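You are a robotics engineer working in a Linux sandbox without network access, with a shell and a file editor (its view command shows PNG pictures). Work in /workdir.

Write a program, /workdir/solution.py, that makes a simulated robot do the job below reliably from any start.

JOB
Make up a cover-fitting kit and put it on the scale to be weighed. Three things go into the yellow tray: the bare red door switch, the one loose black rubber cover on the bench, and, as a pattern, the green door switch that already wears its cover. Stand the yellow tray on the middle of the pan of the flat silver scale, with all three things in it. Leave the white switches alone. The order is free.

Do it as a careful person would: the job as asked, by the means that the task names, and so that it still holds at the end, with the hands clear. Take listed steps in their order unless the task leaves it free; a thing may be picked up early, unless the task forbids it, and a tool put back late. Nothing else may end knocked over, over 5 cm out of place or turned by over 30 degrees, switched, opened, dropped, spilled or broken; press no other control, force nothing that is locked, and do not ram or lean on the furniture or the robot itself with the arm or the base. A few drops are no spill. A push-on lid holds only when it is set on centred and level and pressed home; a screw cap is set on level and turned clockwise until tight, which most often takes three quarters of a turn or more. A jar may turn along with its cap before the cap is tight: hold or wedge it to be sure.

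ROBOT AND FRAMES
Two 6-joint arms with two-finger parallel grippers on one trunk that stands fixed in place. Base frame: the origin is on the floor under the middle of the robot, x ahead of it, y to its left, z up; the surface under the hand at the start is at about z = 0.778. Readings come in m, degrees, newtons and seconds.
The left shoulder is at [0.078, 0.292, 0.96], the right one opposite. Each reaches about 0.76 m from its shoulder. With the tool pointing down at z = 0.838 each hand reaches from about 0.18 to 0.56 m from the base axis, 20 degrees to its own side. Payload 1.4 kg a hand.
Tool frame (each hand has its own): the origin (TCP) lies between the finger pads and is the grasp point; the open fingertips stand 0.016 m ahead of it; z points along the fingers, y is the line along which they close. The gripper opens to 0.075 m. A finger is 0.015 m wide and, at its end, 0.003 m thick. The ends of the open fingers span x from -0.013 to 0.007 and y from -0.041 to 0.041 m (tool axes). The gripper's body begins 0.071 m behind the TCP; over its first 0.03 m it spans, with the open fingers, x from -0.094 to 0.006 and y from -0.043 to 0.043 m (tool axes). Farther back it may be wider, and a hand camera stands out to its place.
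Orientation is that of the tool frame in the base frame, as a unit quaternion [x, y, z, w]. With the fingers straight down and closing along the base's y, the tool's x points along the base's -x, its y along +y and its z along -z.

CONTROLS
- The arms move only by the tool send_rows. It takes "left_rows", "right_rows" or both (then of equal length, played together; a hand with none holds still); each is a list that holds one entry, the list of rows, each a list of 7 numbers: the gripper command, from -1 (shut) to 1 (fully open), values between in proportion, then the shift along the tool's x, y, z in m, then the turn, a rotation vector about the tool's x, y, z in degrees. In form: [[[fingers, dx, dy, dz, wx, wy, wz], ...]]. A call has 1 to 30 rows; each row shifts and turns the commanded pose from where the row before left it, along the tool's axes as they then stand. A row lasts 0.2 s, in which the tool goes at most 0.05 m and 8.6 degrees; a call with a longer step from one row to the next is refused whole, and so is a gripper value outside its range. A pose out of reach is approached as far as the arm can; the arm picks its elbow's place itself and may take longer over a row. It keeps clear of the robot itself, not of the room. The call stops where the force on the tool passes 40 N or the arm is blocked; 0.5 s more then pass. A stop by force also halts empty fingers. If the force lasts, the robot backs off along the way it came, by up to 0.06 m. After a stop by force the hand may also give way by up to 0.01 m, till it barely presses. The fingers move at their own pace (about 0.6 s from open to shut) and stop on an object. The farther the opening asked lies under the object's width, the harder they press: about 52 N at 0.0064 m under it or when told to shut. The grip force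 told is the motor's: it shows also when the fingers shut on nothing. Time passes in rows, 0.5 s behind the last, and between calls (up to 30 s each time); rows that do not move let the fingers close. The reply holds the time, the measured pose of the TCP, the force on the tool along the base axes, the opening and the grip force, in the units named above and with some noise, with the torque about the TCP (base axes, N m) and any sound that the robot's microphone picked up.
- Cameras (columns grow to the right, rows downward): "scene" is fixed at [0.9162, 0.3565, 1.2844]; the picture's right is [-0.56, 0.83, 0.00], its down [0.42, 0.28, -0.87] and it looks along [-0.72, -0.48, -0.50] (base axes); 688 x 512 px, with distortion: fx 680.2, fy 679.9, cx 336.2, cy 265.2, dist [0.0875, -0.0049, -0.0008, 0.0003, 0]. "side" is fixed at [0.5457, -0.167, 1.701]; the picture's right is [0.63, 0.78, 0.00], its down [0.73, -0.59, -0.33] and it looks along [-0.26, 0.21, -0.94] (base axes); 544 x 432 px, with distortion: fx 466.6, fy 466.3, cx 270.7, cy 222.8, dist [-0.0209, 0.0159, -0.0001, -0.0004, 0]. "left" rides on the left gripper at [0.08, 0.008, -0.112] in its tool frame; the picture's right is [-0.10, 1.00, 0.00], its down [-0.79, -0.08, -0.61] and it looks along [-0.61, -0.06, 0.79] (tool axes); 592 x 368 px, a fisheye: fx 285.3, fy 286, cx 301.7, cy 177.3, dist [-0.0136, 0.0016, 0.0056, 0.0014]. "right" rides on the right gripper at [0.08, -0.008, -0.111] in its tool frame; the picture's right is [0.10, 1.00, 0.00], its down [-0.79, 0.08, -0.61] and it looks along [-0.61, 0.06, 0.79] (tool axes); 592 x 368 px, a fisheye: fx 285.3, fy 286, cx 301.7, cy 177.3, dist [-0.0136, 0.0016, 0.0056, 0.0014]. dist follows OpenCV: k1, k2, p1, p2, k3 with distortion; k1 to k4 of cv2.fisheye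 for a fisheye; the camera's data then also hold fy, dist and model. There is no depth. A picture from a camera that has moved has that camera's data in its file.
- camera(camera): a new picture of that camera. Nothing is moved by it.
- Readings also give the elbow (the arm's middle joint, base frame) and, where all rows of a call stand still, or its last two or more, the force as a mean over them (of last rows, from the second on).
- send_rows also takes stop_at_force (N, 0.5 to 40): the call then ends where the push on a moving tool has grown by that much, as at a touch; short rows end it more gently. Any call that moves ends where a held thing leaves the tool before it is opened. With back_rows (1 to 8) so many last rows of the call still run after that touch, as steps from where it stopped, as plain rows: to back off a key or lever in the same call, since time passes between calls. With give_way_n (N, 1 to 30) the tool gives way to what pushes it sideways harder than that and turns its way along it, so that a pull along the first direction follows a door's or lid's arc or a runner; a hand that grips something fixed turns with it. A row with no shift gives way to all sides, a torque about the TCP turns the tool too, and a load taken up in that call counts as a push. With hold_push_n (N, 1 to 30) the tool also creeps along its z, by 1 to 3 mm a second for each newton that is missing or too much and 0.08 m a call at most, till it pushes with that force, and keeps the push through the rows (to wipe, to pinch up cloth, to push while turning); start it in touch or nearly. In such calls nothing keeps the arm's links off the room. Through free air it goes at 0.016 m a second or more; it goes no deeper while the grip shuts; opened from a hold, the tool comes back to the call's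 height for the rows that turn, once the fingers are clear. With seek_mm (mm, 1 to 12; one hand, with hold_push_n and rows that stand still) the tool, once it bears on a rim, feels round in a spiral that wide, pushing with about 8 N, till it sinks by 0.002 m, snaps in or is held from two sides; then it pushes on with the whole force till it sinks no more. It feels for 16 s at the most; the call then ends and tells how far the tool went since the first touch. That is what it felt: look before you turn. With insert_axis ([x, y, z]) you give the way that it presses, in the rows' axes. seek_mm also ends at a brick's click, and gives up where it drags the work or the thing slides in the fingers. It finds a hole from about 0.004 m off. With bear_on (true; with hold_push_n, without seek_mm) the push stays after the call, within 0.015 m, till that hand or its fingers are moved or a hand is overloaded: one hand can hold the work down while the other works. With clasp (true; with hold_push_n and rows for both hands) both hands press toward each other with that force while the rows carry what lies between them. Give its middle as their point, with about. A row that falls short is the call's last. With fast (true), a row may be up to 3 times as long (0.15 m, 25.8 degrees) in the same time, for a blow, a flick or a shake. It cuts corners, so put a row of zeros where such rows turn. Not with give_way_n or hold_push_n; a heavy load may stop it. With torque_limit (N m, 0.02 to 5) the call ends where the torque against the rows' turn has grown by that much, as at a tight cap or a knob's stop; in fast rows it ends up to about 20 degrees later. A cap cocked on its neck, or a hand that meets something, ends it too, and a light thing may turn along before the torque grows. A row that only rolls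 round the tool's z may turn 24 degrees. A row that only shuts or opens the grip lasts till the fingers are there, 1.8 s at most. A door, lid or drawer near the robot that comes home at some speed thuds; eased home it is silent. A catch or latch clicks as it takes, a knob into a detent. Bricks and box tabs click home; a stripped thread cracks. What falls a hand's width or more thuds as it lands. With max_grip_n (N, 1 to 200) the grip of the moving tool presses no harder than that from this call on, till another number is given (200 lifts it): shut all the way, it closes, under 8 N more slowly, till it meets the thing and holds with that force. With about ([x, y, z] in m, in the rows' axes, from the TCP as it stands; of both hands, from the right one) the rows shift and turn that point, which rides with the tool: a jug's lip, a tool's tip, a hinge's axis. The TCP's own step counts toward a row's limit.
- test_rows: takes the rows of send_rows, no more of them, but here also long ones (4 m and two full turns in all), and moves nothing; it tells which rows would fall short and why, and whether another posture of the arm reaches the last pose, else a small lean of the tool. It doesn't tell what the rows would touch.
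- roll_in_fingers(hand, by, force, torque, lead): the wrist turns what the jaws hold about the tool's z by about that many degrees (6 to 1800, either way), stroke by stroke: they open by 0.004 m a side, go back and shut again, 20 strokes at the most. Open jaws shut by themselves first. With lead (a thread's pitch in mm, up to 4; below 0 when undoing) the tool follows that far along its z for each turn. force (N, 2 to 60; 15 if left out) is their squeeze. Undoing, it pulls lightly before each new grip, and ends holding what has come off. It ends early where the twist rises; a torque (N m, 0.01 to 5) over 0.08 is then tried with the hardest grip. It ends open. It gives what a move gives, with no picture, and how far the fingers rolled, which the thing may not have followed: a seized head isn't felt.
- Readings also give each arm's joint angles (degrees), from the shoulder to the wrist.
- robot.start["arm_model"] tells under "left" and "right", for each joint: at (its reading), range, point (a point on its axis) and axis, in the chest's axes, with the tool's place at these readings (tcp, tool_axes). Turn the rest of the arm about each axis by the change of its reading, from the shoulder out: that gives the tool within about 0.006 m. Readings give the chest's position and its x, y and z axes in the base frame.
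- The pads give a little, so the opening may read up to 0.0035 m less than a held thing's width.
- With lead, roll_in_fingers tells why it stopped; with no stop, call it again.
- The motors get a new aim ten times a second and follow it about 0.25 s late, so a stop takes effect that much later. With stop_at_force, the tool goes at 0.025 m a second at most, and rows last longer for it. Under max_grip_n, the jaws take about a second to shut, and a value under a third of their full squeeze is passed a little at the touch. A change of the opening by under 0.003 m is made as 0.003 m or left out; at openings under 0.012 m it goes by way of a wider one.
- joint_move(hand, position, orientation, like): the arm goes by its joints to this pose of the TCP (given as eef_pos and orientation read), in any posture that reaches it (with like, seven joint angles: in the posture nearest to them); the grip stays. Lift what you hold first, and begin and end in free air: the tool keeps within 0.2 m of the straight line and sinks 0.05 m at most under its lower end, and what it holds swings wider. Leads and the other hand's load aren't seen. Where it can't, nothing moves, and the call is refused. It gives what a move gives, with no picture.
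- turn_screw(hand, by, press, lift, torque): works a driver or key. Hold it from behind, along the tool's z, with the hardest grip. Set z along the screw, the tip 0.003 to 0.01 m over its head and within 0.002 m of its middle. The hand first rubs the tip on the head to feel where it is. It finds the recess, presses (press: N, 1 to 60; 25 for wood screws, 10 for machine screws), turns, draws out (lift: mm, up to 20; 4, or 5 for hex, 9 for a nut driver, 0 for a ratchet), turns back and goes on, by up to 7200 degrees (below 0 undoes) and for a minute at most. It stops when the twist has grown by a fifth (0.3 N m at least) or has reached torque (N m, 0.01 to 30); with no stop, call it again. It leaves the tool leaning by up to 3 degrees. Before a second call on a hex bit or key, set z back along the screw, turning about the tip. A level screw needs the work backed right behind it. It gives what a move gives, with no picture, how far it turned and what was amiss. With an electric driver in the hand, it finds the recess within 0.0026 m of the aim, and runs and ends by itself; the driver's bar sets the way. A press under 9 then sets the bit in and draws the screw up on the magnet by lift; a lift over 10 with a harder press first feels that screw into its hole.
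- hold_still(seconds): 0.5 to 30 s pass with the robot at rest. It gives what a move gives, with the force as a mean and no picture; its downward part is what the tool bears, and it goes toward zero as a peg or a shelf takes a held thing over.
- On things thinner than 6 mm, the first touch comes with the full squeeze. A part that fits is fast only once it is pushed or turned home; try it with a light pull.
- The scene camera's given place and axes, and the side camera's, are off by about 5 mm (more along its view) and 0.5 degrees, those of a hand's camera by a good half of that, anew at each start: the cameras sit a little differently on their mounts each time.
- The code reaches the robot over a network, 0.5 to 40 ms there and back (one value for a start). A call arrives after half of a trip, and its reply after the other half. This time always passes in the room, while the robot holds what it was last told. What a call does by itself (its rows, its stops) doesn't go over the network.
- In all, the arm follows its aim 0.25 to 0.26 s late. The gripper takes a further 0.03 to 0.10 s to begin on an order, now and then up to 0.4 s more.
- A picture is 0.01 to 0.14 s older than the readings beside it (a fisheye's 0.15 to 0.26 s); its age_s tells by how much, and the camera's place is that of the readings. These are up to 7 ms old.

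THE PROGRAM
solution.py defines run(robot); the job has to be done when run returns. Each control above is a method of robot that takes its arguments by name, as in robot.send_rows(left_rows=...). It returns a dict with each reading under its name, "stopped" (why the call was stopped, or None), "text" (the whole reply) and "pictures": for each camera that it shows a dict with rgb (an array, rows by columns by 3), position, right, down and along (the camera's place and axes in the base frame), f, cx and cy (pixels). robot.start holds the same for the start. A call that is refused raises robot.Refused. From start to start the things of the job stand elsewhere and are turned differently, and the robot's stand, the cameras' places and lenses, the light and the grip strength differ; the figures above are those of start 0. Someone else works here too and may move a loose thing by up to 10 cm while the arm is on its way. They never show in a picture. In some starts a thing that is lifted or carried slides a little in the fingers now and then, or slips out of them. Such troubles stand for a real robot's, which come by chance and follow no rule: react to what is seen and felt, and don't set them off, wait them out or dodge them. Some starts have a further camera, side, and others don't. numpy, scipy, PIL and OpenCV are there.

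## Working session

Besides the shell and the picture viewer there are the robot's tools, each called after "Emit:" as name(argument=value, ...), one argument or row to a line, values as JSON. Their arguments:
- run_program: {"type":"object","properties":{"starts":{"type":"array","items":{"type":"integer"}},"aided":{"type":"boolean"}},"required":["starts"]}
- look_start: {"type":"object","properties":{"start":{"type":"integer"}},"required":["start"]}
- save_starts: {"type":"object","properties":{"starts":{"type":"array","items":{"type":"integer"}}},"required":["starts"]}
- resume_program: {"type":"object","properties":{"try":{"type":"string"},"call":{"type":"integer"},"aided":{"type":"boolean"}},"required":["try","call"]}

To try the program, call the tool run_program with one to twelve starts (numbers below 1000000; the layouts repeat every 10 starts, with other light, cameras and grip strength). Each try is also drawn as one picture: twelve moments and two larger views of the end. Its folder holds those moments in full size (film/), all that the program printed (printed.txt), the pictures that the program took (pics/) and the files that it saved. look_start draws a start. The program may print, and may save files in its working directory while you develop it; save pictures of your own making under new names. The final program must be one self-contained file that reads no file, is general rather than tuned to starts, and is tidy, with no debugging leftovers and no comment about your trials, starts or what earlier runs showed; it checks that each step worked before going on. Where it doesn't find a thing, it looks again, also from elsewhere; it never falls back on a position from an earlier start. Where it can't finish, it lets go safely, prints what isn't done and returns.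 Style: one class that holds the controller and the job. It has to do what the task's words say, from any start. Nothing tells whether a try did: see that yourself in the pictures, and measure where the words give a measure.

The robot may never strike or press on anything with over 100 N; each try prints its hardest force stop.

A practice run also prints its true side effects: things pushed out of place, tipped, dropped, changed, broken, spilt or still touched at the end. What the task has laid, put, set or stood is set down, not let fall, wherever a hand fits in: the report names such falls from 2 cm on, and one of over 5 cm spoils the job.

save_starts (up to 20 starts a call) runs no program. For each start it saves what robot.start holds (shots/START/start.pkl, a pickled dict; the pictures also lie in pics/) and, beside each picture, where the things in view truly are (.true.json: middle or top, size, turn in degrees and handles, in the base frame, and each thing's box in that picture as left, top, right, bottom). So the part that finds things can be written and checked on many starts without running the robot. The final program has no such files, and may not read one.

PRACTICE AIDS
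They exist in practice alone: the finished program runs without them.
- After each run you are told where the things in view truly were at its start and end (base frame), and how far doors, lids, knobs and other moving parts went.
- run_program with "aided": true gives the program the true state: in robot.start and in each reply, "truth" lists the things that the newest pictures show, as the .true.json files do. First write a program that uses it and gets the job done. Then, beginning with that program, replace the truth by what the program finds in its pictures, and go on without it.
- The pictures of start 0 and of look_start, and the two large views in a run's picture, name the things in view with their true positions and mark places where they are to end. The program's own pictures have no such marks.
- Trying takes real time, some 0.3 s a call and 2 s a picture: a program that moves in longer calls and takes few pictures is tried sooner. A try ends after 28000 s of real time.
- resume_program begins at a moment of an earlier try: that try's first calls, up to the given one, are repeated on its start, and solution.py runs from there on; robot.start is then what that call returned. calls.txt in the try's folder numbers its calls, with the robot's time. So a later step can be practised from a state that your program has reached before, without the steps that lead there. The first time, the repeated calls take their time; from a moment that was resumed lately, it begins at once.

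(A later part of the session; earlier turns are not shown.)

Emit:
run_program(
  starts=[1000,1011,1022,1033,1044,1055,1066,1077,1088,1099,2002,2005],
  aided=false,
)

```text
start 1000: the program ran to its end; ended at 306 s after 208 calls; force stops 0; side effects: none; picture: runs/018_start1000/film.png
truly, at the start (base frame, m): red master switch middle [0.572, 0.046, 0.788], turned -90.0 degrees; yellow rework tray middle [0.457, 0.075, 0.802], turned -92.0 degrees; new rubber cover middle [0.268, 0.062, 0.786], turned 112.0 degrees; green master switch middle [0.341, 0.086, 0.789], turned -90.0 degrees; parts scale pan top [0.448, -0.14, 0.796], turned -90.0 degrees; rubber cover middle [0.324, 0.086, 0.789], turned -90.0 degrees; cover's boot middle [0.273, 0.049, 0.796], slid to 0.0 (shut 0.0, open 0.004); parts scale tare button middle [0.344, -0.195, 0.797], slid to -0.0 (shut 0.0, open 0.002); parts scale middle [0.43, -0.14, 0.787], turned -90.0 degrees; rubber cover middle [0.564, 0.151, 0.791], turned -90.0 degrees; switch plunger middle [0.552, 0.06, 0.789], slid to 0.0 (shut 0.0, open 0.001); covered door switch middle [0.581, 0.151, 0.791], turned -90.0 degrees; cover's boot middle [0.599, 0.157, 0.791], slid to 0.0 (shut 0.0, open 0.004); rubber cover middle [0.609, 0.143, 0.791], turned -90.0 degrees; covered door switch middle [0.626, 0.143, 0.791], turned -90.0 degrees; bare door switch middle [0.599, 0.358, 0.788], turned -33.0 degrees
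truly, at the end (base frame, m): red master switch middle [0.446, -0.116, 0.808], turned -178.0 degrees; yellow rework tray middle [0.446, -0.145, 0.818], turned -90.0 degrees; new rubber cover middle [0.472, -0.182, 0.808], turned 30.0 degrees; green master switch middle [0.426, -0.174, 0.811], turned -90.0 degrees; parts scale pan top [0.448, -0.14, 0.796], turned -90.0 degrees; parts scale tare button middle [0.344, -0.195, 0.797], slid to -0.0 (shut 0.0, open 0.002); rubber cover middle [0.409, -0.174, 0.811], turned -90.0 degrees; cover's boot middle [0.46, -0.189, 0.818], slid to 0.0 (shut 0.0, open 0.004); parts scale middle [0.43, -0.14, 0.787], turned -90.0 degrees; switch plunger middle [0.459, -0.096, 0.809], slid to 0.0 (shut 0.0, open 0.001); bare door switch middle [0.555, 0.431, 0.798], turned -52.0 degrees; bare door switch middle [0.575, 0.448, 0.788], turned 169.0 degrees; switch plunger middle [0.599, 0.417, 0.81], slid to 0.0 (shut 0.0, open 0.008); bare door switch middle [0.599, 0.358, 0.788], turned -33.0 degrees; bare door switch middle [0.598, 0.399, 0.805], turned -63.0 degrees; bare door switch middle [0.587, 0.482, 0.788], turned 75.0 degrees
truly, parts that move: cover's boot slides from 0 (shut) to 4 (open) mm: 0 at the start, 0 to 0 on the way, 0 at the end; parts scale tare button slides from 0 (shut) to 2 (open) mm: -0 at the start, -0 to -0 on the way, -0 at the end; switch plunger slides from 0 (shut) to 1 (open) mm: 0 at the start, 0 to 0 on the way, 0 at the end; tester's power switch turns from 0 (shut) to 90 (open) degrees: 90 at the start, 90 to 90 on the way, 90 at the end; switch plunger slides from 0 (shut) to 8 (open) mm: 0 at the start, 0 to 0.1 on the way, 0 at the end; tester's air valve turns from 0 (shut) to 90 (open)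 degrees: 90 at the start, 90 to 90 on the way, 90 at the end; count reset button slides from 0 (shut) to 4 (open) mm: -0 at the start, -0 to -0 on the way, -0 at the end
The tray stands on the middle of the pan with all three things in it.

start 1011: the program ran to its end; ended at 308 s after 213 calls; force stops 0; side effects: none; picture: runs/018_start1011/film.png
truly, at the start (base frame, m): red master switch middle [0.572, -0.004, 0.788], turned -90.0 degrees; yellow rework tray middle [0.469, 0.097, 0.802], turned 89.0 degrees; new rubber cover middle [0.302, -0.049, 0.786], turned -4.0 degrees; green master switch middle [0.341, 0.036, 0.789], turned -90.0 degrees; parts scale pan top [0.448, -0.19, 0.796], turned -90.0 degrees; cover's boot middle [0.288, -0.048, 0.796], slid to 0.0 (shut 0.0, open 0.004); rubber cover middle [0.324, 0.036, 0.789], turned -90.0 degrees; parts scale tare button middle [0.344, -0.245, 0.797], slid to -0.0 (shut 0.0, open 0.002); parts scale middle [0.43, -0.19, 0.787], turned -90.0 degrees; switch plunger middle [0.552, 0.01, 0.789], slid to 0.0 (shut 0.0, open 0.001); rubber cover middle [0.564, 0.101, 0.791], turned -90.0 degrees; covered door switch middle [0.581, 0.101, 0.791], turned -90.0 degrees; rubber cover middle [0.609, 0.093, 0.791], turned -90.0 degrees; covered door switch middle [0.626, 0.093, 0.791], turned -90.0 degrees
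truly, at the end (base frame, m): red master switch middle [0.445, -0.251, 0.808], turned -177.0 degrees; yellow rework tray middle [0.445, -0.193, 0.818], turned 91.0 degrees; new rubber cover middle [0.446, -0.158, 0.808], turned -89.0 degrees; green master switch middle [0.429, -0.218, 0.811], turned -106.0 degrees; parts scale pan top [0.448, -0.19, 0.796], turned -90.0 degrees; parts scale tare button middle [0.344, -0.245, 0.797], slid to -0.0 (shut 0.0, open 0.002); cover's boot middle [0.407, -0.197, 0.811], slid to 0.0 (shut 0.0, open 0.004); rubber cover middle [0.413, -0.213, 0.811], turned -106.0 degrees; cover's boot middle [0.445, -0.144, 0.818], slid to 0.0 (shut 0.0, open 0.004); switch plunger middle [0.458, -0.231, 0.809], slid to 0.0 (shut 0.0, open 0.001); parts scale middle [0.43, -0.19, 0.787], turned -90.0 degrees; bare door switch middle [0.554, 0.382, 0.798], turned -52.0 degrees; bare door switch middle [0.575, 0.399, 0.788], turned 169.0 degrees; switch plunger middle [0.585, 0.377, 0.789], slid to 0.0 (shut 0.0, open 0.008); bare door switch middle [0.587, 0.433, 0.788], turned 75.0 degrees; switch plunger middle [0.599, 0.367, 0.81], slid to 0.0 (shut 0.0, open 0.008)
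truly, parts that move: cover's boot slides from 0 (shut) to 4 (open) mm: 0 at the start, 0 to 0 on the way, 0 at the end; parts scale tare button slides from 0 (shut) to 2 (open) mm: -0 at the start, -0 to -0 on the way, -0 at the end; switch plunger slides from 0 (shut) to 1 (open) mm: 0 at the start, 0 to 0 on the way, 0 at the end; switch plunger slides from 0 (shut) to 8 (open) mm: 0 at the start, 0 to 0.1 on the way, 0 at the end; tester's air valve turns from 0 (shut) to 90 (open) degrees: 90 at the start, 90 to 90 on the way, 90 at the end; count reset button slides from 0 (shut) to 4 (open) mm: -0 at the start, -0 to -0 on the way, -0 at the end; start button slides from 0 (shut) to 4 (open) mm: -0 at the start, -0 to -0 on the way, -0 at the end
The tray stands on the middle of the pan with all three things in it.

start 1022: the program ran to its end; ended at 267 s after 178 calls; force stops 0; side effects: none; picture: runs/018_start1022/film.png
truly, at the start (base frame, m): red master switch middle [0.622, 0.046, 0.788], turned -90.0 degrees; yellow rework tray middle [0.49, 0.06, 0.8], turned -90.0 degrees; new rubber cover middle [0.336, 0.07, 0.786], turned -104.0 degrees; green master switch middle [0.391, 0.086, 0.789], turned -90.0 degrees; parts scale pan top [0.498, -0.14, 0.796], turned -90.0 degrees; cover's boot middle [0.339, 0.083, 0.796], slid to 0.0 (shut 0.0, open 0.004); cover's boot middle [0.364, 0.1, 0.789], slid to 0.0 (shut 0.0, open 0.004); rubber cover middle [0.374, 0.086, 0.789], turned -90.0 degrees; parts scale tare button middle [0.394, -0.195, 0.797], slid to -0.0 (shut 0.0, open 0.002); parts scale middle [0.48, -0.14, 0.787], turned -90.0 degrees; cover's boot middle [0.604, 0.165, 0.791], slid to 0.0 (shut 0.0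, open 0.004); rubber cover middle [0.614, 0.151, 0.791], turned -90.0 degrees; switch plunger middle [0.602, 0.06, 0.789], slid to 0.0 (shut 0.0, open 0.001); covered door switch middle [0.631, 0.151, 0.791], turned -90.0 degrees; cover's boot middle [0.649, 0.157, 0.791], slid to 0.0 (shut 0.0, open 0.004); rubber cover middle [0.659, 0.143, 0.791], turned -90.0 degrees
truly, at the end (base frame, m): red master switch middle [0.516, -0.128, 0.808], turned -134.0 degrees; yellow rework tray middle [0.493, -0.139, 0.818], turned -90.0 degrees; new rubber cover middle [0.484, -0.181, 0.808], turned -89.0 degrees; green master switch middle [0.484, -0.114, 0.811], turned -75.0 degrees; parts scale pan top [0.498, -0.14, 0.796], turned -90.0 degrees; parts scale tare button middle [0.394, -0.195, 0.797], slid to -0.0 (shut 0.0, open 0.002); cover's boot middle [0.484, -0.168, 0.818], slid to 0.0 (shut 0.0, open 0.004); rubber cover middle [0.468, -0.118, 0.811], turned -75.0 degrees; parts scale middle [0.48, -0.14, 0.787], turned -90.0 degrees; switch plunger middle [0.511, -0.105, 0.809], slid to 0.0 (shut 0.0, open 0.001); bare door switch middle [0.604, 0.432, 0.798], turned -52.0 degrees; bare door switch middle [0.625, 0.449, 0.788], turned 169.0 degrees; bare door switch middle [0.649, 0.358, 0.788], turned -33.0 degrees; bare door switch middle [0.648, 0.399, 0.805], turned -63.0 degrees; bare door switch middle [0.637, 0.483, 0.788], turned 75.0 degrees; cover's boot middle [0.604, 0.165, 0.791], slid to 0.0 (shut 0.0, open 0.004)
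truly, parts that move: cover's boot slides from 0 (shut) to 4 (open) mm: 0 at the start, 0 to 0 on the way, 0 at the end; parts scale tare button slides from 0 (shut) to 2 (open) mm: -0 at the start, -0 to -0 on the way, -0 at the end; switch plunger slides from 0 (shut) to 1 (open) mm: 0 at the start, 0 to 0 on the way, 0 at the end; switch plunger slides from 0 (shut) to 8 (open) mm: 0.1 at the start, 0.1 to 0.1 on the way, 0.1 at the end; tester's air valve turns from 0 (shut) to 90 (open) degrees: 90 at the start, 90 to 90 on the way, 90 at the end; count reset button slides from 0 (shut) to 4 (open) mm: -0 at the start, -0 to -0 on the way, -0 at the end; start button slides from 0 (shut) to 4 (open) mm: -0 at the start, -0 to -0 on the way, -0 at the end; tester's power switch turns from 0 (shut) to 90 (open) degrees: 90 at the start, 90 to 90 on the way, 90 at the end
The tray stands on the middle of the pan with all three things in it.

start 1033: the program ran to its end; ended at 259 s after 174 calls; force stops 0; side effects: none; picture: runs/018_start1033/film.png
truly, at the start (base frame, m): red master switch middle [0.572, 0.046, 0.788], turned -90.0 degrees; yellow rework tray middle [0.46, 0.078, 0.802], turned 93.0 degrees; new rubber cover middle [0.261, 0.019, 0.786], turned 100.0 degrees; green master switch middle [0.341, 0.086, 0.789], turned -90.0 degrees; parts scale pan top [0.448, -0.14, 0.796], turned -90.0 degrees; cover's boot middle [0.314, 0.1, 0.789], slid to 0.0 (shut 0.0, open 0.004); rubber cover middle [0.324, 0.086, 0.789], turned -90.0 degrees; cover's boot middle [0.263, 0.005, 0.796], slid to 0.0 (shut 0.0, open 0.004); parts scale tare button middle [0.344, -0.195, 0.797], slid to -0.0 (shut 0.0, open 0.002); parts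 scale middle [0.43, -0.14, 0.787], turned -90.0 degrees; rubber cover middle [0.564, 0.151, 0.791], turned -90.0 degrees; switch plunger middle [0.552, 0.06, 0.789], slid to 0.0 (shut 0.0, open 0.001); covered door switch middle [0.581, 0.151, 0.791], turned -90.0 degrees; cover's boot middle [0.599, 0.157, 0.791], slid to 0.0 (shut 0.0, open 0.004); rubber cover middle [0.609, 0.143, 0.791], turned -90.0 degrees; covered door switch middle [0.626, 0.143, 0.791], turned -90.0 degrees
truly, at the end (base frame, m): red master switch middle [0.441, -0.097, 0.808], turned 180.0 degrees; yellow rework tray middle [0.442, -0.137, 0.818], turned 89.0 degrees; new rubber cover middle [0.408, -0.159, 0.808], turned 89.0 degrees; green master switch middle [0.477, -0.161, 0.811], turned -92.0 degrees; parts scale pan top [0.448, -0.14, 0.796], turned -90.0 degrees; parts scale tare button middle [0.344, -0.195, 0.797], slid to -0.0 (shut 0.0, open 0.002); cover's boot middle [0.408, -0.173, 0.818], slid to 0.0 (shut 0.0, open 0.004); cover's boot middle [0.45, -0.146, 0.811], slid to 0.0 (shut 0.0, open 0.004); rubber cover middle [0.46, -0.16, 0.811], turned -92.0 degrees; parts scale middle [0.43, -0.14, 0.787], turned -90.0 degrees; switch plunger middle [0.455, -0.077, 0.809], slid to 0.0 (shut 0.0, open 0.001); bare door switch middle [0.554, 0.432, 0.798], turned -52.0 degrees; bare door switch middle [0.575, 0.449, 0.788], turned 169.0 degrees; bare door switch middle [0.599, 0.358, 0.788], turned -33.0 degrees; bare door switch middle [0.598, 0.399, 0.805], turned -63.0 degrees; bare door switch middle [0.587, 0.483, 0.788], turned 75.0 degrees
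truly, parts that move: cover's boot slides from 0 (shut) to 4 (open) mm: 0 at the start, 0 to 0 on the way, 0 at the end; parts scale tare button slides from 0 (shut) to 2 (open) mm: -0 at the start, -0 to -0 on the way, -0 at the end; switch plunger slides from 0 (shut) to 1 (open) mm: 0 at the start, 0 to 0 on the way, 0 at the end; tester's air valve turns from 0 (shut) to 90 (open) degrees: 90 at the start, 90 to 90 on the way, 90 at the end; switch plunger slides from 0 (shut) to 8 (open) mm: 0.1 at the start, 0 to 0.1 on the way, 0.1 at the end; count reset button slides from 0 (shut) to 4 (open) mm: -0 at the start, -0 to -0 on the way, -0 at the end; start button slides from 0 (shut) to 4 (open) mm: -0 at the start, -0 to -0 on the way, -0 at the end; tester's power switch turns from 0 (shut) to 90 (open) degrees: 90 at the start, 90 to 90 on the way, 90 at the end
The tray stands on the middle of the pan with all three things in it.

start 1044: the program ran to its end; ended at 270 s after 179 calls; force stops 0; side effects: none; picture: runs/018_start1044/film.png
truly, at the start (base frame, m): red master switch middle [0.572, 0.046, 0.788], turned -90.0 degrees; yellow rework tray middle [0.434, 0.106, 0.8], turned 90.0 degrees; new rubber cover middle [0.321, 0.001, 0.786], turned 39.0 degrees; green master switch middle [0.341, 0.086, 0.789], turned -90.0 degrees; parts scale pan top [0.448, -0.14, 0.796], turned -90.0 degrees; cover's boot middle [0.31, -0.008, 0.796], slid to 0.0 (shut 0.0, open 0.004); cover's boot middle [0.314, 0.1, 0.789], slid to 0.0 (shut 0.0, open 0.004); rubber cover middle [0.324, 0.086, 0.789], turned -90.0 degrees; parts scale tare button middle [0.344, -0.195, 0.797], slid to -0.0 (shut 0.0, open 0.002); parts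 scale middle [0.43, -0.14, 0.787], turned -90.0 degrees; cover's boot middle [0.554, 0.165, 0.791], slid to 0.0 (shut 0.0, open 0.004); rubber cover middle [0.564, 0.151, 0.791], turned -90.0 degrees; switch plunger middle [0.552, 0.06, 0.789], slid to 0.0 (shut 0.0, open 0.001); covered door switch middle [0.581, 0.151, 0.791], turned -90.0 degrees; cover's boot middle [0.599, 0.157, 0.791], slid to 0.0 (shut 0.0, open 0.004); rubber cover middle [0.609, 0.143, 0.791], turned -90.0 degrees
truly, at the end (base frame, m): red master switch middle [0.442, -0.099, 0.808], turned 179.0 degrees; yellow rework tray middle [0.443, -0.14, 0.818], turned 90.0 degrees; new rubber cover middle [0.469, -0.162, 0.808], turned 89.0 degrees; green master switch middle [0.424, -0.162, 0.811], turned -91.0 degrees; parts scale pan top [0.448, -0.14, 0.796], turned -90.0 degrees; parts scale tare button middle [0.344, -0.195, 0.797], slid to -0.0 (shut 0.0, open 0.002); rubber cover middle [0.408, -0.161, 0.811], turned -91.0 degrees; cover's boot middle [0.468, -0.176, 0.818], slid to 0.0 (shut 0.0, open 0.004); parts scale middle [0.43, -0.14, 0.787], turned -90.0 degrees; switch plunger middle [0.456, -0.079, 0.809], slid to 0.0 (shut 0.0, open 0.001); bare door switch middle [0.555, 0.431, 0.798], turned -52.0 degrees; bare door switch middle [0.575, 0.448, 0.788], turned 169.0 degrees; bare door switch middle [0.599, 0.358, 0.788], turned -33.0 degrees; bare door switch middle [0.598, 0.399, 0.805], turned -63.0 degrees; bare door switch middle [0.587, 0.482, 0.788], turned 75.0 degrees; cover's boot middle [0.554, 0.165, 0.791], slid to 0.0 (shut 0.0, open 0.004)
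truly, parts that move: cover's boot slides from 0 (shut) to 4 (open) mm: 0 at the start, 0 to 0 on the way, 0 at the end; parts scale tare button slides from 0 (shut) to 2 (open) mm: -0 at the start, -0 to -0 on the way, -0 at the end; switch plunger slides from 0 (shut) to 1 (open) mm: 0 at the start, 0 to 0 on the way, 0 at the end; tester's air valve turns from 0 (shut) to 90 (open) degrees: 90 at the start, 90 to 90 on the way, 90 at the end; switch plunger slides from 0 (shut) to 8 (open) mm: 0.1 at the start, 0 to 0.1 on the way, 0.1 at the end; count reset button slides from 0 (shut) to 4 (open) mm: -0 at the start, -0 to -0 on the way, -0 at the end; start button slides from 0 (shut) to 4 (open) mm: -0 at the start, -0 to -0 on the way, -0 at the end; tester's power switch turns from 0 (shut) to 90 (open) degrees: 90 at the start, 90 to 90 on the way, 90 at the end
The tray stands on the middle of the pan with all three things in it.

start 1055: the program ran to its end; ended at 283 s after 188 calls; force stops 0; side effects: none; picture: runs/018_start1055/film.png
truly, at the start (base frame, m): red master switch middle [0.572, 0.096, 0.788], turned -90.0 degrees; yellow rework tray middle [0.44, 0.11, 0.8], turned -90.0 degrees; new rubber cover middle [0.301, 0.022, 0.786], turned 175.0 degrees; green master switch middle [0.341, 0.136, 0.789], turned -90.0 degrees; parts scale pan top [0.448, -0.09, 0.796], turned -90.0 degrees; cover's boot middle [0.314, 0.15, 0.789], slid to 0.0 (shut 0.0, open 0.004); rubber cover middle [0.324, 0.136, 0.789], turned -90.0 degrees; cover's boot middle [0.315, 0.021, 0.796], slid to 0.0 (shut 0.0, open 0.004); parts scale tare button middle [0.344, -0.145, 0.797], slid to -0.0 (shut 0.0, open 0.002); parts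 scale middle [0.43, -0.09, 0.787], turned -90.0 degrees; switch plunger middle [0.552, 0.11, 0.789], slid to 0.0 (shut 0.0, open 0.001); cover's boot middle [0.554, 0.215, 0.791], slid to 0.0 (shut 0.0, open 0.004); rubber cover middle [0.564, 0.201, 0.791], turned -90.0 degrees; covered door switch middle [0.581, 0.201, 0.791], turned -90.0 degrees; cover's boot middle [0.599, 0.207, 0.791], slid to 0.0 (shut 0.0, open 0.004); rubber cover middle [0.609, 0.193, 0.791], turned -90.0 degrees
truly, at the end (base frame, m): red master switch middle [0.447, -0.051, 0.808], turned -180.0 degrees; yellow rework tray middle [0.447, -0.095, 0.818], turned -90.0 degrees; new rubber cover middle [0.41, -0.118, 0.808], turned 90.0 degrees; green master switch middle [0.482, -0.118, 0.811], turned -91.0 degrees; parts scale pan top [0.448, -0.09, 0.796], turned -90.0 degrees; parts scale tare button middle [0.344, -0.145, 0.797], slid to -0.0 (shut 0.0, open 0.002); cover's boot middle [0.41, -0.131, 0.818], slid to 0.0 (shut 0.0, open 0.004); cover's boot middle [0.455, -0.103, 0.811], slid to 0.0 (shut 0.0, open 0.004); rubber cover middle [0.465, -0.117, 0.811], turned -91.0 degrees; parts scale middle [0.43, -0.09, 0.787], turned -90.0 degrees; switch plunger middle [0.46, -0.031, 0.809], slid to 0.0 (shut 0.0, open 0.001); bare door switch middle [0.555, 0.481, 0.798], turned -52.0 degrees; cover's boot middle [0.554, 0.215, 0.791], slid to 0.0 (shut 0.0, open 0.004); rubber cover middle [0.564, 0.201, 0.791], turned -90.0 degrees; bare door switch middle [0.599, 0.408, 0.788], turned -33.0 degrees; switch plunger middle [0.599, 0.467, 0.81], slid to 0.0 (shut 0.0, open 0.008)
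truly, parts that move: cover's boot slides from 0 (shut) to 4 (open) mm: 0 at the start, 0 to 0 on the way, 0 at the end; parts scale tare button slides from 0 (shut) to 2 (open) mm: -0 at the start, -0 to -0 on the way, -0 at the end; switch plunger slides from 0 (shut) to 1 (open) mm: 0 at the start, 0 to 0 on the way, 0 at the end; switch plunger slides from 0 (shut) to 8 (open) mm: 0 at the start, 0 to 0.1 on the way, 0 at the end; tester's air valve turns from 0 (shut) to 90 (open) degrees: 90 at the start, 90 to 90 on the way, 90 at the end; count reset button slides from 0 (shut) to 4 (open) mm: -0 at the start, -0 to -0 on the way, -0 at the end; start button slides from 0 (shut) to 4 (open) mm: -0 at the start, -0 to -0 on the way, -0 at the end
The tray stands on the middle of the pan with all three things in it.

start 1066: the program ran to its end; ended at 328 s after 219 calls; force stops 0; side effects: none; picture: runs/018_start1066/film.png
truly, at the start (base frame, m): red master switch middle [0.572, 0.046, 0.788], turned -90.0 degrees; yellow rework tray middle [0.454, 0.084, 0.802], turned -71.0 degrees; new rubber cover middle [0.295, 0.159, 0.786], turned 105.0 degrees; green master switch middle [0.341, 0.086, 0.789], turned -90.0 degrees; parts scale pan top [0.448, -0.14, 0.796], turned -90.0 degrees; cover's boot middle [0.299, 0.146, 0.796], slid to 0.0 (shut 0.0, open 0.004); parts scale tare button middle [0.344, -0.195, 0.797], slid to -0.0 (shut 0.0, open 0.002); cover's boot middle [0.314, 0.1, 0.789], slid to 0.0 (shut 0.0, open 0.004); rubber cover middle [0.324, 0.086, 0.789], turned -90.0 degrees; parts scale middle [0.43, -0.14, 0.787], turned -90.0 degrees; rubber cover middle [0.564, 0.151, 0.791], turned -90.0 degrees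; covered door switch middle [0.581, 0.151, 0.791], turned -90.0 degrees; switch plunger middle [0.552, 0.06, 0.789], slid to 0.0 (shut 0.0, open 0.001); bare door switch middle [0.555, 0.431, 0.798], turned -52.0 degrees; rubber cover middle [0.609, 0.143, 0.791], turned -90.0 degrees; bare door switch middle [0.599, 0.358, 0.788], turned -33.0 degrees
truly, at the end (base frame, m): red master switch middle [0.442, -0.115, 0.808], turned -177.0 degrees; yellow rework tray middle [0.443, -0.144, 0.818], turned -89.0 degrees; new rubber cover middle [0.404, -0.123, 0.808], turned 107.0 degrees; green master switch middle [0.443, -0.179, 0.811], turned -1.0 degrees; parts scale pan top [0.448, -0.14, 0.796], turned -90.0 degrees; parts scale tare button middle [0.344, -0.195, 0.797], slid to -0.0 (shut 0.0, open 0.002); cover's boot middle [0.408, -0.136, 0.818], slid to 0.0 (shut 0.0, open 0.004); rubber cover middle [0.442, -0.196, 0.811], turned -1.0 degrees; parts scale middle [0.43, -0.14, 0.787], turned -90.0 degrees; switch plunger middle [0.455, -0.095, 0.809], slid to 0.0 (shut 0.0, open 0.001); bare door switch middle [0.555, 0.431, 0.798], turned -52.0 degrees; bare door switch middle [0.575, 0.448, 0.788], turned 169.0 degrees; switch plunger middle [0.599, 0.417, 0.81], slid to 0.0 (shut 0.0, open 0.008); bare door switch middle [0.599, 0.358, 0.788], turned -33.0 degrees; bare door switch middle [0.598, 0.399, 0.805], turned -63.0 degrees; bare door switch middle [0.587, 0.482, 0.788], turned 75.0 degrees
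truly, parts that move: cover's boot slides from 0 (shut) to 4 (open) mm: 0 at the start, 0 to 0 on the way, 0 at the end; parts scale tare button slides from 0 (shut) to 2 (open) mm: -0 at the start, -0 to -0 on the way, -0 at the end; switch plunger slides from 0 (shut) to 1 (open) mm: 0 at the start, 0 to 0 on the way, 0 at the end; tester's power switch turns from 0 (shut) to 90 (open) degrees: 90 at the start, 90 to 90 on the way, 90 at the end; tester's air valve turns from 0 (shut) to 90 (open) degrees: 90 at the start, 90 to 90 on the way, 90 at the end; switch plunger slides from 0 (shut) to 8 (open) mm: 0.1 at the start, 0 to 0.1 on the way, 0 at the end; count reset button slides from 0 (shut) to 4 (open) mm: -0 at the start, -0 to -0 on the way, -0 at the end; start button slides from 0 (shut) to 4 (open) mm: -0 at the start, -0 to -0 on the way, -0 at the end
The tray stands on the middle of the pan with all three things in it.

start 1077: the program ran to its end; ended at 251 s after 168 calls; force stops 0; side effects: none; picture: runs/018_start1077/film.png
truly, at the start (base frame, m): red master switch middle [0.572, 0.046, 0.788], turned -90.0 degrees; yellow rework tray middle [0.455, 0.074, 0.802], turned -104.0 degrees; new rubber cover middle [0.236, -0.075, 0.786], turned -124.0 degrees; green master switch middle [0.341, 0.086, 0.789], turned -90.0 degrees; parts scale pan top [0.448, -0.14, 0.796], turned -90.0 degrees; cover's boot middle [0.244, -0.064, 0.796], slid to 0.0 (shut 0.0, open 0.004); rubber cover middle [0.324, 0.086, 0.789], turned -90.0 degrees; parts scale tare button middle [0.344, -0.195, 0.797], slid to -0.0 (shut 0.0, open 0.002); parts scale middle [0.43, -0.14, 0.787], turned -90.0 degrees; switch plunger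 middle [0.552, 0.06, 0.789], slid to 0.0 (shut 0.0, open 0.001); rubber cover middle [0.564, 0.151, 0.791], turned -90.0 degrees; covered door switch middle [0.581, 0.151, 0.791], turned -90.0 degrees; rubber cover middle [0.609, 0.143, 0.791], turned -90.0 degrees; covered door switch middle [0.626, 0.143, 0.791], turned -90.0 degrees
truly, at the end (base frame, m): red master switch middle [0.445, -0.101, 0.808], turned -177.0 degrees; yellow rework tray middle [0.446, -0.138, 0.818], turned -91.0 degrees; new rubber cover middle [0.42, -0.144, 0.808], turned -166.0 degrees; green master switch middle [0.48, -0.16, 0.811], turned -92.0 degrees; parts scale pan top [0.448, -0.14, 0.796], turned -90.0 degrees; parts scale tare button middle [0.344, -0.195, 0.797], slid to -0.0 (shut 0.0, open 0.002); cover's boot middle [0.433, -0.141, 0.818], slid to 0.0 (shut 0.0, open 0.004); rubber cover middle [0.463, -0.16, 0.811], turned -92.0 degrees; parts scale middle [0.43, -0.14, 0.787], turned -90.0 degrees; switch plunger middle [0.458, -0.081, 0.809], slid to 0.0 (shut 0.0, open 0.001); bare door switch middle [0.555, 0.431, 0.798], turned -52.0 degrees; bare door switch middle [0.599, 0.358, 0.788], turned -33.0 degrees; bare door switch middle [0.627, 0.4, 0.821], turned 91.0 degrees; rubber cover middle [0.564, 0.151, 0.791], turned -90.0 degrees; covered door switch middle [0.581, 0.151, 0.791], turned -90.0 degrees; bare door switch middle [0.583, 0.529, 0.788], turned 70.0 degrees
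truly, parts that move: cover's boot slides from 0 (shut) to 4 (open) mm: 0 at the start, 0 to 0 on the way, 0 at the end; parts scale tare button slides from 0 (shut) to 2 (open) mm: -0 at the start, -0 to -0 on the way, -0 at the end; switch plunger slides from 0 (shut) to 1 (open) mm: 0 at the start, 0 to 0 on the way, 0 at the end; tester's power switch turns from 0 (shut) to 90 (open) degrees: 90 at the start, 90 to 90 on the way, 90 at the end; tester's air valve turns from 0 (shut) to 90 (open) degrees: 90 at the start, 90 to 90 on the way, 90 at the end; switch plunger slides from 0 (shut) to 8 (open) mm: 0.1 at the start, 0 to 0.1 on the way, 0.1 at the end; count reset button slides from 0 (shut) to 4 (open) mm: -0 at the start, -0 to -0 on the way, -0 at the end; start button slides from 0 (shut) to 4 (open) mm: -0 at the start, -0 to -0 on the way, -0 at the end
The tray stands on the middle of the pan with all three things in it.

start 1088: the program ran to its end; ended at 257 s after 176 calls; force stops 0; side effects: none; picture: runs/018_start1088/film.png
truly, at the start (base frame, m): red master switch middle [0.572, 0.046, 0.788], turned -90.0 degrees; yellow rework tray middle [0.44, 0.06, 0.8], turned -90.0 degrees; new rubber cover middle [0.281, 0.106, 0.786], turned 62.0 degrees; green master switch middle [0.341, 0.086, 0.789], turned -90.0 degrees; parts scale pan top [0.448, -0.14, 0.796], turned -90.0 degrees; cover's boot middle [0.275, 0.094, 0.796], slid to 0.0 (shut 0.0, open 0.004); cover's boot middle [0.314, 0.1, 0.789], slid to 0.0 (shut 0.0, open 0.004); rubber cover middle [0.324, 0.086, 0.789], turned -90.0 degrees; parts scale tare button middle [0.344, -0.195, 0.797], slid to -0.0 (shut 0.0, open 0.002); parts scale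 middle [0.43, -0.14, 0.787], turned -90.0 degrees; cover's boot middle [0.554, 0.165, 0.791], slid to 0.0 (shut 0.0, open 0.004); rubber cover middle [0.564, 0.151, 0.791], turned -90.0 degrees; switch plunger middle [0.552, 0.06, 0.789], slid to 0.0 (shut 0.0, open 0.001); covered door switch middle [0.581, 0.151, 0.791], turned -90.0 degrees; cover's boot middle [0.599, 0.157, 0.791], slid to 0.0 (shut 0.0, open 0.004); rubber cover middle [0.609, 0.143, 0.791], turned -90.0 degrees
truly, at the end (base frame, m): red master switch middle [0.445, -0.098, 0.808], turned -178.0 degrees; yellow rework tray middle [0.444, -0.138, 0.818], turned -90.0 degrees; new rubber cover middle [0.461, -0.167, 0.808], turned 90.0 degrees; green master switch middle [0.425, -0.16, 0.811], turned -92.0 degrees; parts scale pan top [0.448, -0.14, 0.796], turned -90.0 degrees; parts scale tare button middle [0.344, -0.195, 0.797], slid to -0.0 (shut 0.0, open 0.002); cover's boot middle [0.399, -0.146, 0.811], slid to 0.0 (shut 0.0, open 0.004); rubber cover middle [0.409, -0.16, 0.811], turned -92.0 degrees; parts scale middle [0.43, -0.14, 0.787], turned -90.0 degrees; switch plunger middle [0.458, -0.078, 0.809], slid to 0.0 (shut 0.0, open 0.001); switch plunger middle [0.535, 0.437, 0.786], slid to 0.0001 (shut 0.0, open 0.008); bare door switch middle [0.554, 0.432, 0.798], turned -52.0 degrees; bare door switch middle [0.575, 0.449, 0.788], turned 169.0 degrees; bare door switch middle [0.599, 0.358, 0.788], turned -33.0 degrees; bare door switch middle [0.598, 0.399, 0.805], turned -63.0 degrees; bare door switch middle [0.587, 0.483, 0.788], turned 75.0 degrees
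truly, parts that move: cover's boot slides from 0 (shut) to 4 (open) mm: 0 at the start, 0 to 0 on the way, 0 at the end; parts scale tare button slides from 0 (shut) to 2 (open) mm: -0 at the start, -0 to -0 on the way, -0 at the end; switch plunger slides from 0 (shut) to 1 (open) mm: 0 at the start, 0 to 0 on the way, 0 at the end; switch plunger slides from 0 (shut) to 8 (open) mm: 0.1 at the start, 0 to 0.1 on the way, 0.1 at the end; tester's air valve turns from 0 (shut) to 90 (open) degrees: 90 at the start, 90 to 90 on the way, 90 at the end; count reset button slides from 0 (shut) to 4 (open) mm: -0 at the start, -0 to -0 on the way, -0 at the end; start button slides from 0 (shut) to 4 (open) mm: -0 at the start, -0 to -0 on the way, -0 at the end; tester's power switch turns from 0 (shut) to 90 (open) degrees: 90 at the start, 90 to 90 on the way, 90 at the end
The tray stands on the middle of the pan with all three things in it.

start 1099: the program ran to its end; ended at 267 s after 181 calls; force stops 0; side effects: none; picture: runs/018_start1099/film.png
truly, at the start (base frame, m): red master switch middle [0.622, 0.046, 0.788], turned -90.0 degrees; yellow rework tray middle [0.48, 0.076, 0.8], turned 92.0 degrees; new rubber cover middle [0.292, -0.059, 0.786], turned -94.0 degrees; green master switch middle [0.391, 0.086, 0.789], turned -90.0 degrees; parts scale pan top [0.498, -0.14, 0.796], turned -90.0 degrees; cover's boot middle [0.293, -0.045, 0.796], slid to 0.0 (shut 0.0, open 0.004); cover's boot middle [0.364, 0.1, 0.789], slid to 0.0 (shut 0.0, open 0.004); rubber cover middle [0.374, 0.086, 0.789], turned -90.0 degrees; parts scale tare button middle [0.394, -0.195, 0.797], slid to -0.0 (shut 0.0, open 0.002); parts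 scale middle [0.48, -0.14, 0.787], turned -90.0 degrees; cover's boot middle [0.604, 0.165, 0.791], slid to 0.0 (shut 0.0, open 0.004); rubber cover middle [0.614, 0.151, 0.791], turned -90.0 degrees; switch plunger middle [0.602, 0.06, 0.789], slid to 0.0 (shut 0.0, open 0.001); covered door switch middle [0.631, 0.151, 0.791], turned -90.0 degrees; rubber cover middle [0.659, 0.143, 0.791], turned -90.0 degrees; covered door switch middle [0.676, 0.143, 0.791], turned -90.0 degrees
truly, at the end (base frame, m): red master switch middle [0.508, -0.131, 0.808], turned -120.0 degrees; yellow rework tray middle [0.493, -0.142, 0.818], turned 88.0 degrees; new rubber cover middle [0.49, -0.188, 0.808], turned -107.0 degrees; green master switch middle [0.473, -0.112, 0.811], turned -93.0 degrees; parts scale pan top [0.498, -0.142, 0.796], turned -90.0 degrees; parts scale tare button middle [0.394, -0.196, 0.797], slid to -0.0 (shut 0.0, open 0.002); rubber cover middle [0.456, -0.111, 0.811], turned -93.0 degrees; switch plunger middle [0.498, -0.109, 0.809], slid to 0.0 (shut 0.0, open 0.001); parts scale middle [0.48, -0.142, 0.787], turned -90.0 degrees; bare door switch middle [0.605, 0.431, 0.798], turned -52.0 degrees; bare door switch middle [0.625, 0.448, 0.788], turned 169.0 degrees; bare door switch middle [0.649, 0.358, 0.788], turned -33.0 degrees; bare door switch middle [0.648, 0.399, 0.805], turned -63.0 degrees; bare door switch middle [0.637, 0.482, 0.788], turned 75.0 degrees; cover's boot middle [0.604, 0.165, 0.791], slid to 0.0 (shut 0.0, open 0.004); bare door switch middle [0.672, 0.413, 0.811], turned -64.0 degrees
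truly, parts that move: cover's boot slides from 0 (shut) to 4 (open) mm: 0 at the start, 0 to 0 on the way, 0 at the end; parts scale tare button slides from 0 (shut) to 2 (open) mm: -0 at the start, -0 to -0 on the way, -0 at the end; switch plunger slides from 0 (shut) to 1 (open) mm: 0 at the start, 0 to 0 on the way, 0 at the end; tester's air valve turns from 0 (shut) to 90 (open) degrees: 90 at the start, 90 to 90 on the way, 90 at the end; switch plunger slides from 0 (shut) to 8 (open) mm: 0.1 at the start, 0.1 to 0.1 on the way, 0.1 at the end; count reset button slides from 0 (shut) to 4 (open) mm: -0 at the start, -0 to -0 on the way, -0 at the end; start button slides from 0 (shut) to 4 (open) mm: -0 at the start, -0 to -0 on the way, -0 at the end
The tray stands on the middle of the pan with all three things in it.

start 2002: the program ran to its end; ended at 264 s after 177 calls; force stops 0; side effects: none; picture: runs/018_start2002/film.png
truly, at the start (base frame, m): red master switch middle [0.622, 0.046, 0.788], turned -90.0 degrees; yellow rework tray middle [0.49, 0.06, 0.8], turned -90.0 degrees; new rubber cover middle [0.336, 0.07, 0.786], turned -104.0 degrees; green master switch middle [0.391, 0.086, 0.789], turned -90.0 degrees; parts scale pan top [0.498, -0.14, 0.796], turned -90.0 degrees; cover's boot middle [0.339, 0.083, 0.796], slid to 0.0 (shut 0.0, open 0.004); cover's boot middle [0.364, 0.1, 0.789], slid to 0.0 (shut 0.0, open 0.004); rubber cover middle [0.374, 0.086, 0.789], turned -90.0 degrees; parts scale tare button middle [0.394, -0.195, 0.797], slid to -0.0 (shut 0.0, open 0.002); parts scale middle [0.48, -0.14, 0.787], turned -90.0 degrees; switch plunger middle [0.602, 0.06, 0.789], slid to 0.0 (shut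 0.0, open 0.001); cover's boot middle [0.604, 0.165, 0.791], slid to 0.0 (shut 0.0, open 0.004); rubber cover middle [0.614, 0.151, 0.791], turned -90.0 degrees; covered door switch middle [0.631, 0.151, 0.791], turned -90.0 degrees
truly, at the end (base frame, m): red master switch middle [0.51, -0.129, 0.808], turned -120.0 degrees; yellow rework tray middle [0.496, -0.141, 0.818], turned -91.0 degrees; new rubber cover middle [0.485, -0.183, 0.808], turned -121.0 degrees; green master switch middle [0.478, -0.11, 0.811], turned -91.0 degrees; parts scale pan top [0.498, -0.14, 0.796], turned -90.0 degrees; parts scale tare button middle [0.394, -0.195, 0.797], slid to -0.0 (shut 0.0, open 0.002); cover's boot middle [0.451, -0.096, 0.811], slid to 0.0 (shut 0.0, open 0.004); cover's boot middle [0.492, -0.172, 0.818], slid to 0.0 (shut 0.0, open 0.004); rubber cover middle [0.461, -0.11, 0.811], turned -91.0 degrees; switch plunger middle [0.5, -0.107, 0.809], slid to 0.0 (shut 0.0, open 0.001); parts scale middle [0.48, -0.14, 0.787], turned -90.0 degrees; bare door switch middle [0.605, 0.431, 0.798], turned -52.0 degrees; switch plunger middle [0.615, 0.474, 0.789], slid to 0.0 (shut 0.0, open 0.008); bare door switch middle [0.625, 0.448, 0.788], turned 169.0 degrees; switch plunger middle [0.635, 0.426, 0.789], slid to 0.0 (shut 0.0, open 0.008); switch plunger middle [0.649, 0.417, 0.81], slid to 0.0 (shut 0.0, open 0.008)
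truly, parts that move: cover's boot slides from 0 (shut) to 4 (open) mm: 0 at the start, 0 to 0 on the way, 0 at the end; parts scale tare button slides from 0 (shut) to 2 (open) mm: -0 at the start, -0 to -0 on the way, -0 at the end; switch plunger slides from 0 (shut) to 1 (open) mm: 0 at the start, 0 to 0 on the way, 0 at the end; switch plunger slides from 0 (shut) to 8 (open) mm: 0 at the start, 0 to 0.1 on the way, 0 at the end; tester's air valve turns from 0 (shut) to 90 (open) degrees: 90 at the start, 90 to 90 on the way, 90 at the end; count reset button slides from 0 (shut) to 4 (open) mm: -0 at the start, -0 to -0 on the way, -0 at the end; start button slides from 0 (shut) to 4 (open) mm: -0 at the start, -0 to -0 on the way, -0 at the end
The tray stands on the middle of the pan with all three things in it.

start 2005: the program ran to its end; ended at 278 s after 182 calls; force stops 0; side effects: none; picture: runs/018_start2005/film.png
truly, at the start (base frame, m): red master switch middle [0.572, 0.096, 0.788], turned -90.0 degrees; yellow rework tray middle [0.44, 0.11, 0.8], turned -90.0 degrees; new rubber cover middle [0.301, 0.022, 0.786], turned 175.0 degrees; green master switch middle [0.341, 0.136, 0.789], turned -90.0 degrees; parts scale pan top [0.448, -0.09, 0.796], turned -90.0 degrees; rubber cover middle [0.324, 0.136, 0.789], turned -90.0 degrees; cover's boot middle [0.315, 0.021, 0.796], slid to 0.0 (shut 0.0, open 0.004); parts scale tare button middle [0.344, -0.145, 0.797], slid to -0.0 (shut 0.0, open 0.002); parts scale middle [0.43, -0.09, 0.787], turned -90.0 degrees; switch plunger middle [0.552, 0.11, 0.789], slid to 0.0 (shut 0.0, open 0.001); rubber cover middle [0.564, 0.201, 0.791], turned -90.0 degrees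; covered door switch middle [0.581, 0.201, 0.791], turned -90.0 degrees; cover's boot middle [0.599, 0.207, 0.791], slid to 0.0 (shut 0.0, open 0.004); rubber cover middle [0.609, 0.193, 0.791], turned -90.0 degrees; covered door switch middle [0.626, 0.193, 0.791], turned -90.0 degrees
truly, at the end (base frame, m): red master switch middle [0.442, -0.05, 0.808], turned -179.0 degrees; yellow rework tray middle [0.444, -0.094, 0.818], turned -89.0 degrees; new rubber cover middle [0.411, -0.109, 0.808], turned 89.0 degrees; green master switch middle [0.477, -0.117, 0.811], turned -89.0 degrees; parts scale pan top [0.448, -0.09, 0.796], turned -90.0 degrees; parts scale tare button middle [0.344, -0.145, 0.797], slid to -0.0 (shut 0.0, open 0.002); cover's boot middle [0.41, -0.123, 0.818], slid to 0.0 (shut 0.0, open 0.004); cover's boot middle [0.449, -0.104, 0.811], slid to 0.0 (shut 0.0, open 0.004); rubber cover middle [0.46, -0.117, 0.811], turned -89.0 degrees; parts scale middle [0.43, -0.09, 0.787], turned -90.0 degrees; switch plunger middle [0.455, -0.03, 0.809], slid to 0.0 (shut 0.0, open 0.001); switch plunger middle [0.535, 0.487, 0.786], slid to 0.0001 (shut 0.0, open 0.008); bare door switch middle [0.555, 0.481, 0.798], turned -52.0 degrees; rubber cover middle [0.564, 0.201, 0.791], turned -90.0 degrees; bare door switch middle [0.599, 0.408, 0.788], turned -33.0 degrees; switch plunger middle [0.599, 0.467, 0.81], slid to 0.0 (shut 0.0, open 0.008)
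truly, parts that move: cover's boot slides from 0 (shut) to 4 (open) mm: 0 at the start, 0 to 0 on the way, 0 at the end; parts scale tare button slides from 0 (shut) to 2 (open) mm: -0 at the start, -0 to -0 on the way, -0 at the end; switch plunger slides from 0 (shut) to 1 (open) mm: 0 at the start, 0 to 0 on the way, 0 at the end; start button slides from 0 (shut) to 4 (open) mm: -0 at the start, -0 to -0 on the way, -0 at the end; tester's air valve turns from 0 (shut) to 90 (open) degrees: 90 at the start, 90 to 90 on the way, 90 at the end; switch plunger slides from 0 (shut) to 8 (open) mm: 0.1 at the start, 0 to 0.1 on the way, 0 at the end; count reset button slides from 0 (shut) to 4 (open) mm: -0 at the start, -0 to -0 on the way, -0 at the end; tester's power switch turns from 0 (shut) to 90 (open) degrees: 90 at the start, 90 to 90 on the way, 90 at the end
The tray stands on the middle of the pan with all three things in it.
```

```bash
cd /workdir && python - <<'EOF'
import cv2,glob,numpy as np
def tile(fs,out,cols,crop,label):
    ims=[]
    for f in fs:
        im=cv2.imread(f)[crop].copy()
        cv2.putText(im,label(f),(3,14),0,0.5,(0,0,255),1); ims.append(im)
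    while len(ims)%cols: ims.append(ims[0]*0)
    cv2.imwrite(out,np.vstack([np.hstack(ims[i:i+cols]) for i in range(0,len(ims),cols)]))
last=[]
for d in sorted(glob.glob('runs/018_*')):
    fs=sorted(glob.glob(d+'/pics/*.png')); last.append(fs[-2])
tile(last,'v/ends.png',4,np.s_[0:220,150:450],lambda f:f.split('/')[1][4:])
fs=sorted(glob.glob('runs/018_start1099/pics/*.png'))
tile(fs[18:30],'v/m1099.png',4,np.s_[0:250,120:480],lambda f:f.split('/')[-1][:-4])
EOF
```

```text
(no output)
```

View /workdir/v/ends.png

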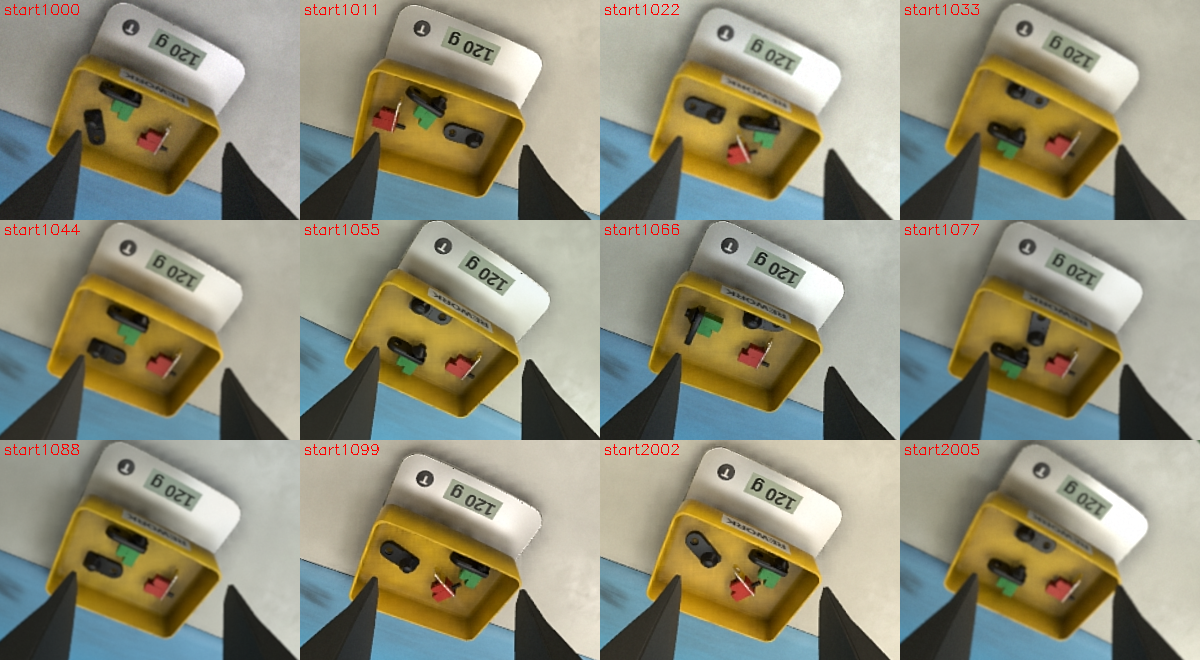

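View /workdir/v/m1099.png

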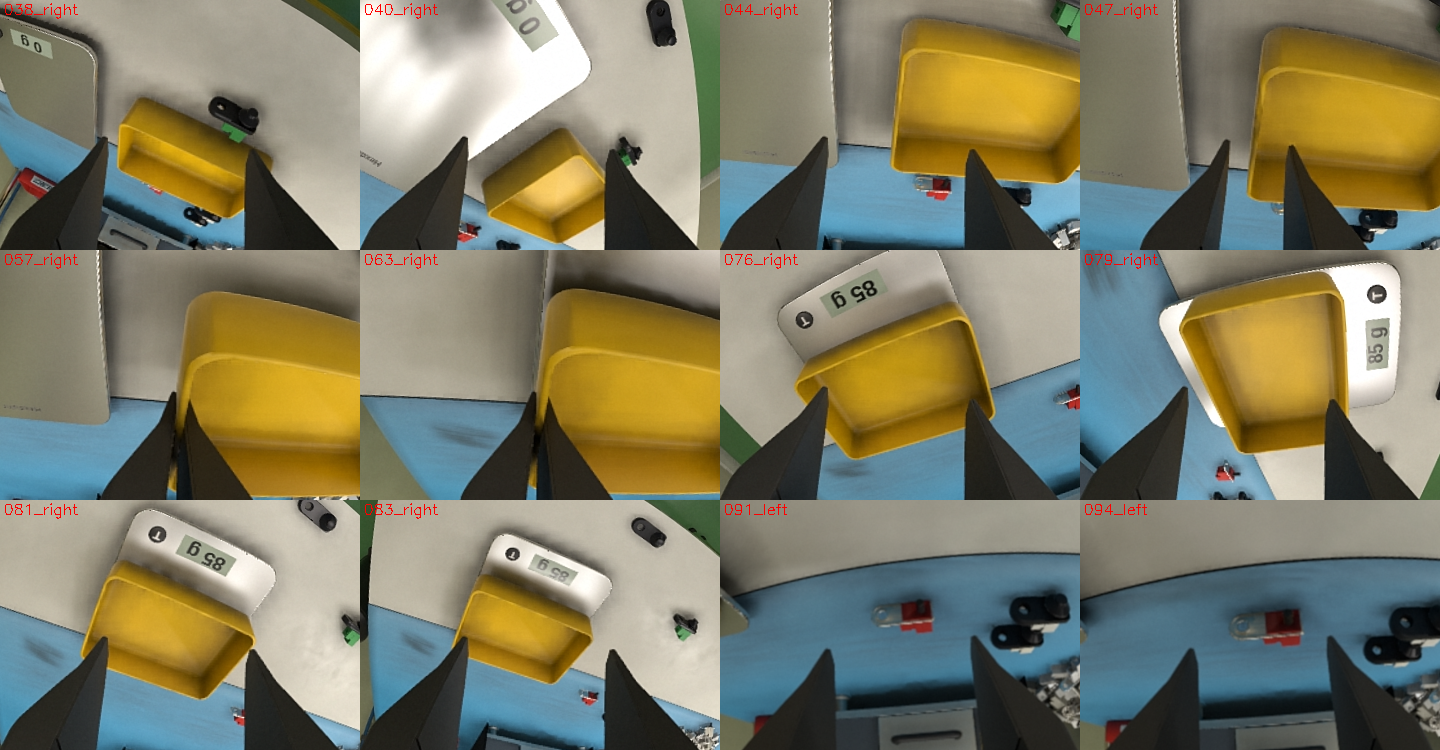

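```bash
cd /workdir && awk '{printf "%s:%s%s ", $1, $2, ($4=="camera"?"C":"")}' runs/018_start1099/calls.txt | cut -d' ' -f36-182; cat > solution.py <<'EOF'
def run(robot):
    r = robot.start
    print({k: r[k] for k in ("left_eef_pos", "left_ft_force", "right_eef_pos", "right_ft_force")})
EOF
```

```text
36:62.1 37:62.1C 38:63.4 39:64.3 40:64.3C 41:65.7 42:67.2 43:68.5 44:69.6 45:71.1 46:72.7 47:73.8 48:73.8C 49:74.7 50:75.6 51:78.2 52:79.1 53:79.1C 54:80.4 55:81.7 56:82.8 57:84.0 58:85.1 59:86.2 60:88.2 61:89.9 62:91.0 63:93.1 64:93.1C 65:97.0 66:97.0C 67:99.4 68:99.4C 69:100.7 70:100.7C 71:104.1 72:109.2 73:110.5 74:111.5 75:112.4 76:112.4C 77:114.0 78:114.9 79:114.9C 80:116.8 81:118.3 82:119.6 83:120.7 84:121.8 85:122.9 86:124.1 87:125.2 88:126.3 89:127.8 90:129.7 91:130.8 92:134.0 93:135.9 94:137.1 95:141.3 96:142.2 97:142.2C 98:143.2 99:144.1 100:145.8 101:147.5 102:148.8 103:150.2 104:151.8 105:153.3 106:155.0 107:159.3 108:162.1 109:162.1C 110:166.0 111:166.0C 112:168.3 113:168.3C 114:169.7 115:169.7C 116:176.5 117:177.6 118:178.6 119:178.6C 120:180.2 121:180.2C 122:182.0 123:183.3 124:184.6 125:185.7 126:186.7 127:189.9 128:191.8 129:192.9 130:195.7 131:195.7C 132:196.7 133:198.2 134:199.3 135:200.8 136:202.3 137:203.7 138:204.8 139:206.3 140:208.0 141:208.9 142:210.7 143:210.7C 144:214.6 145:214.6C 146:217.0 147:217.0C 148:218.3 149:218.3C 150:224.5 151:225.6 152:225.6C 153:227.6 154:227.6C 155:228.9 156:230.4 157:231.8 158:232.9 159:233.8 160:236.9 161:239.1 162:242.8 163:243.7 164:243.7C 165:244.7 166:246.2 167:247.7 168:249.4 169:250.6 170:251.7 171:253.2 172:254.9 173:255.8 174:259.8 175:259.8C 176:263.7 177:263.7C 178:266.1 179:266.1C 180:267.2 181:267.2C 
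```

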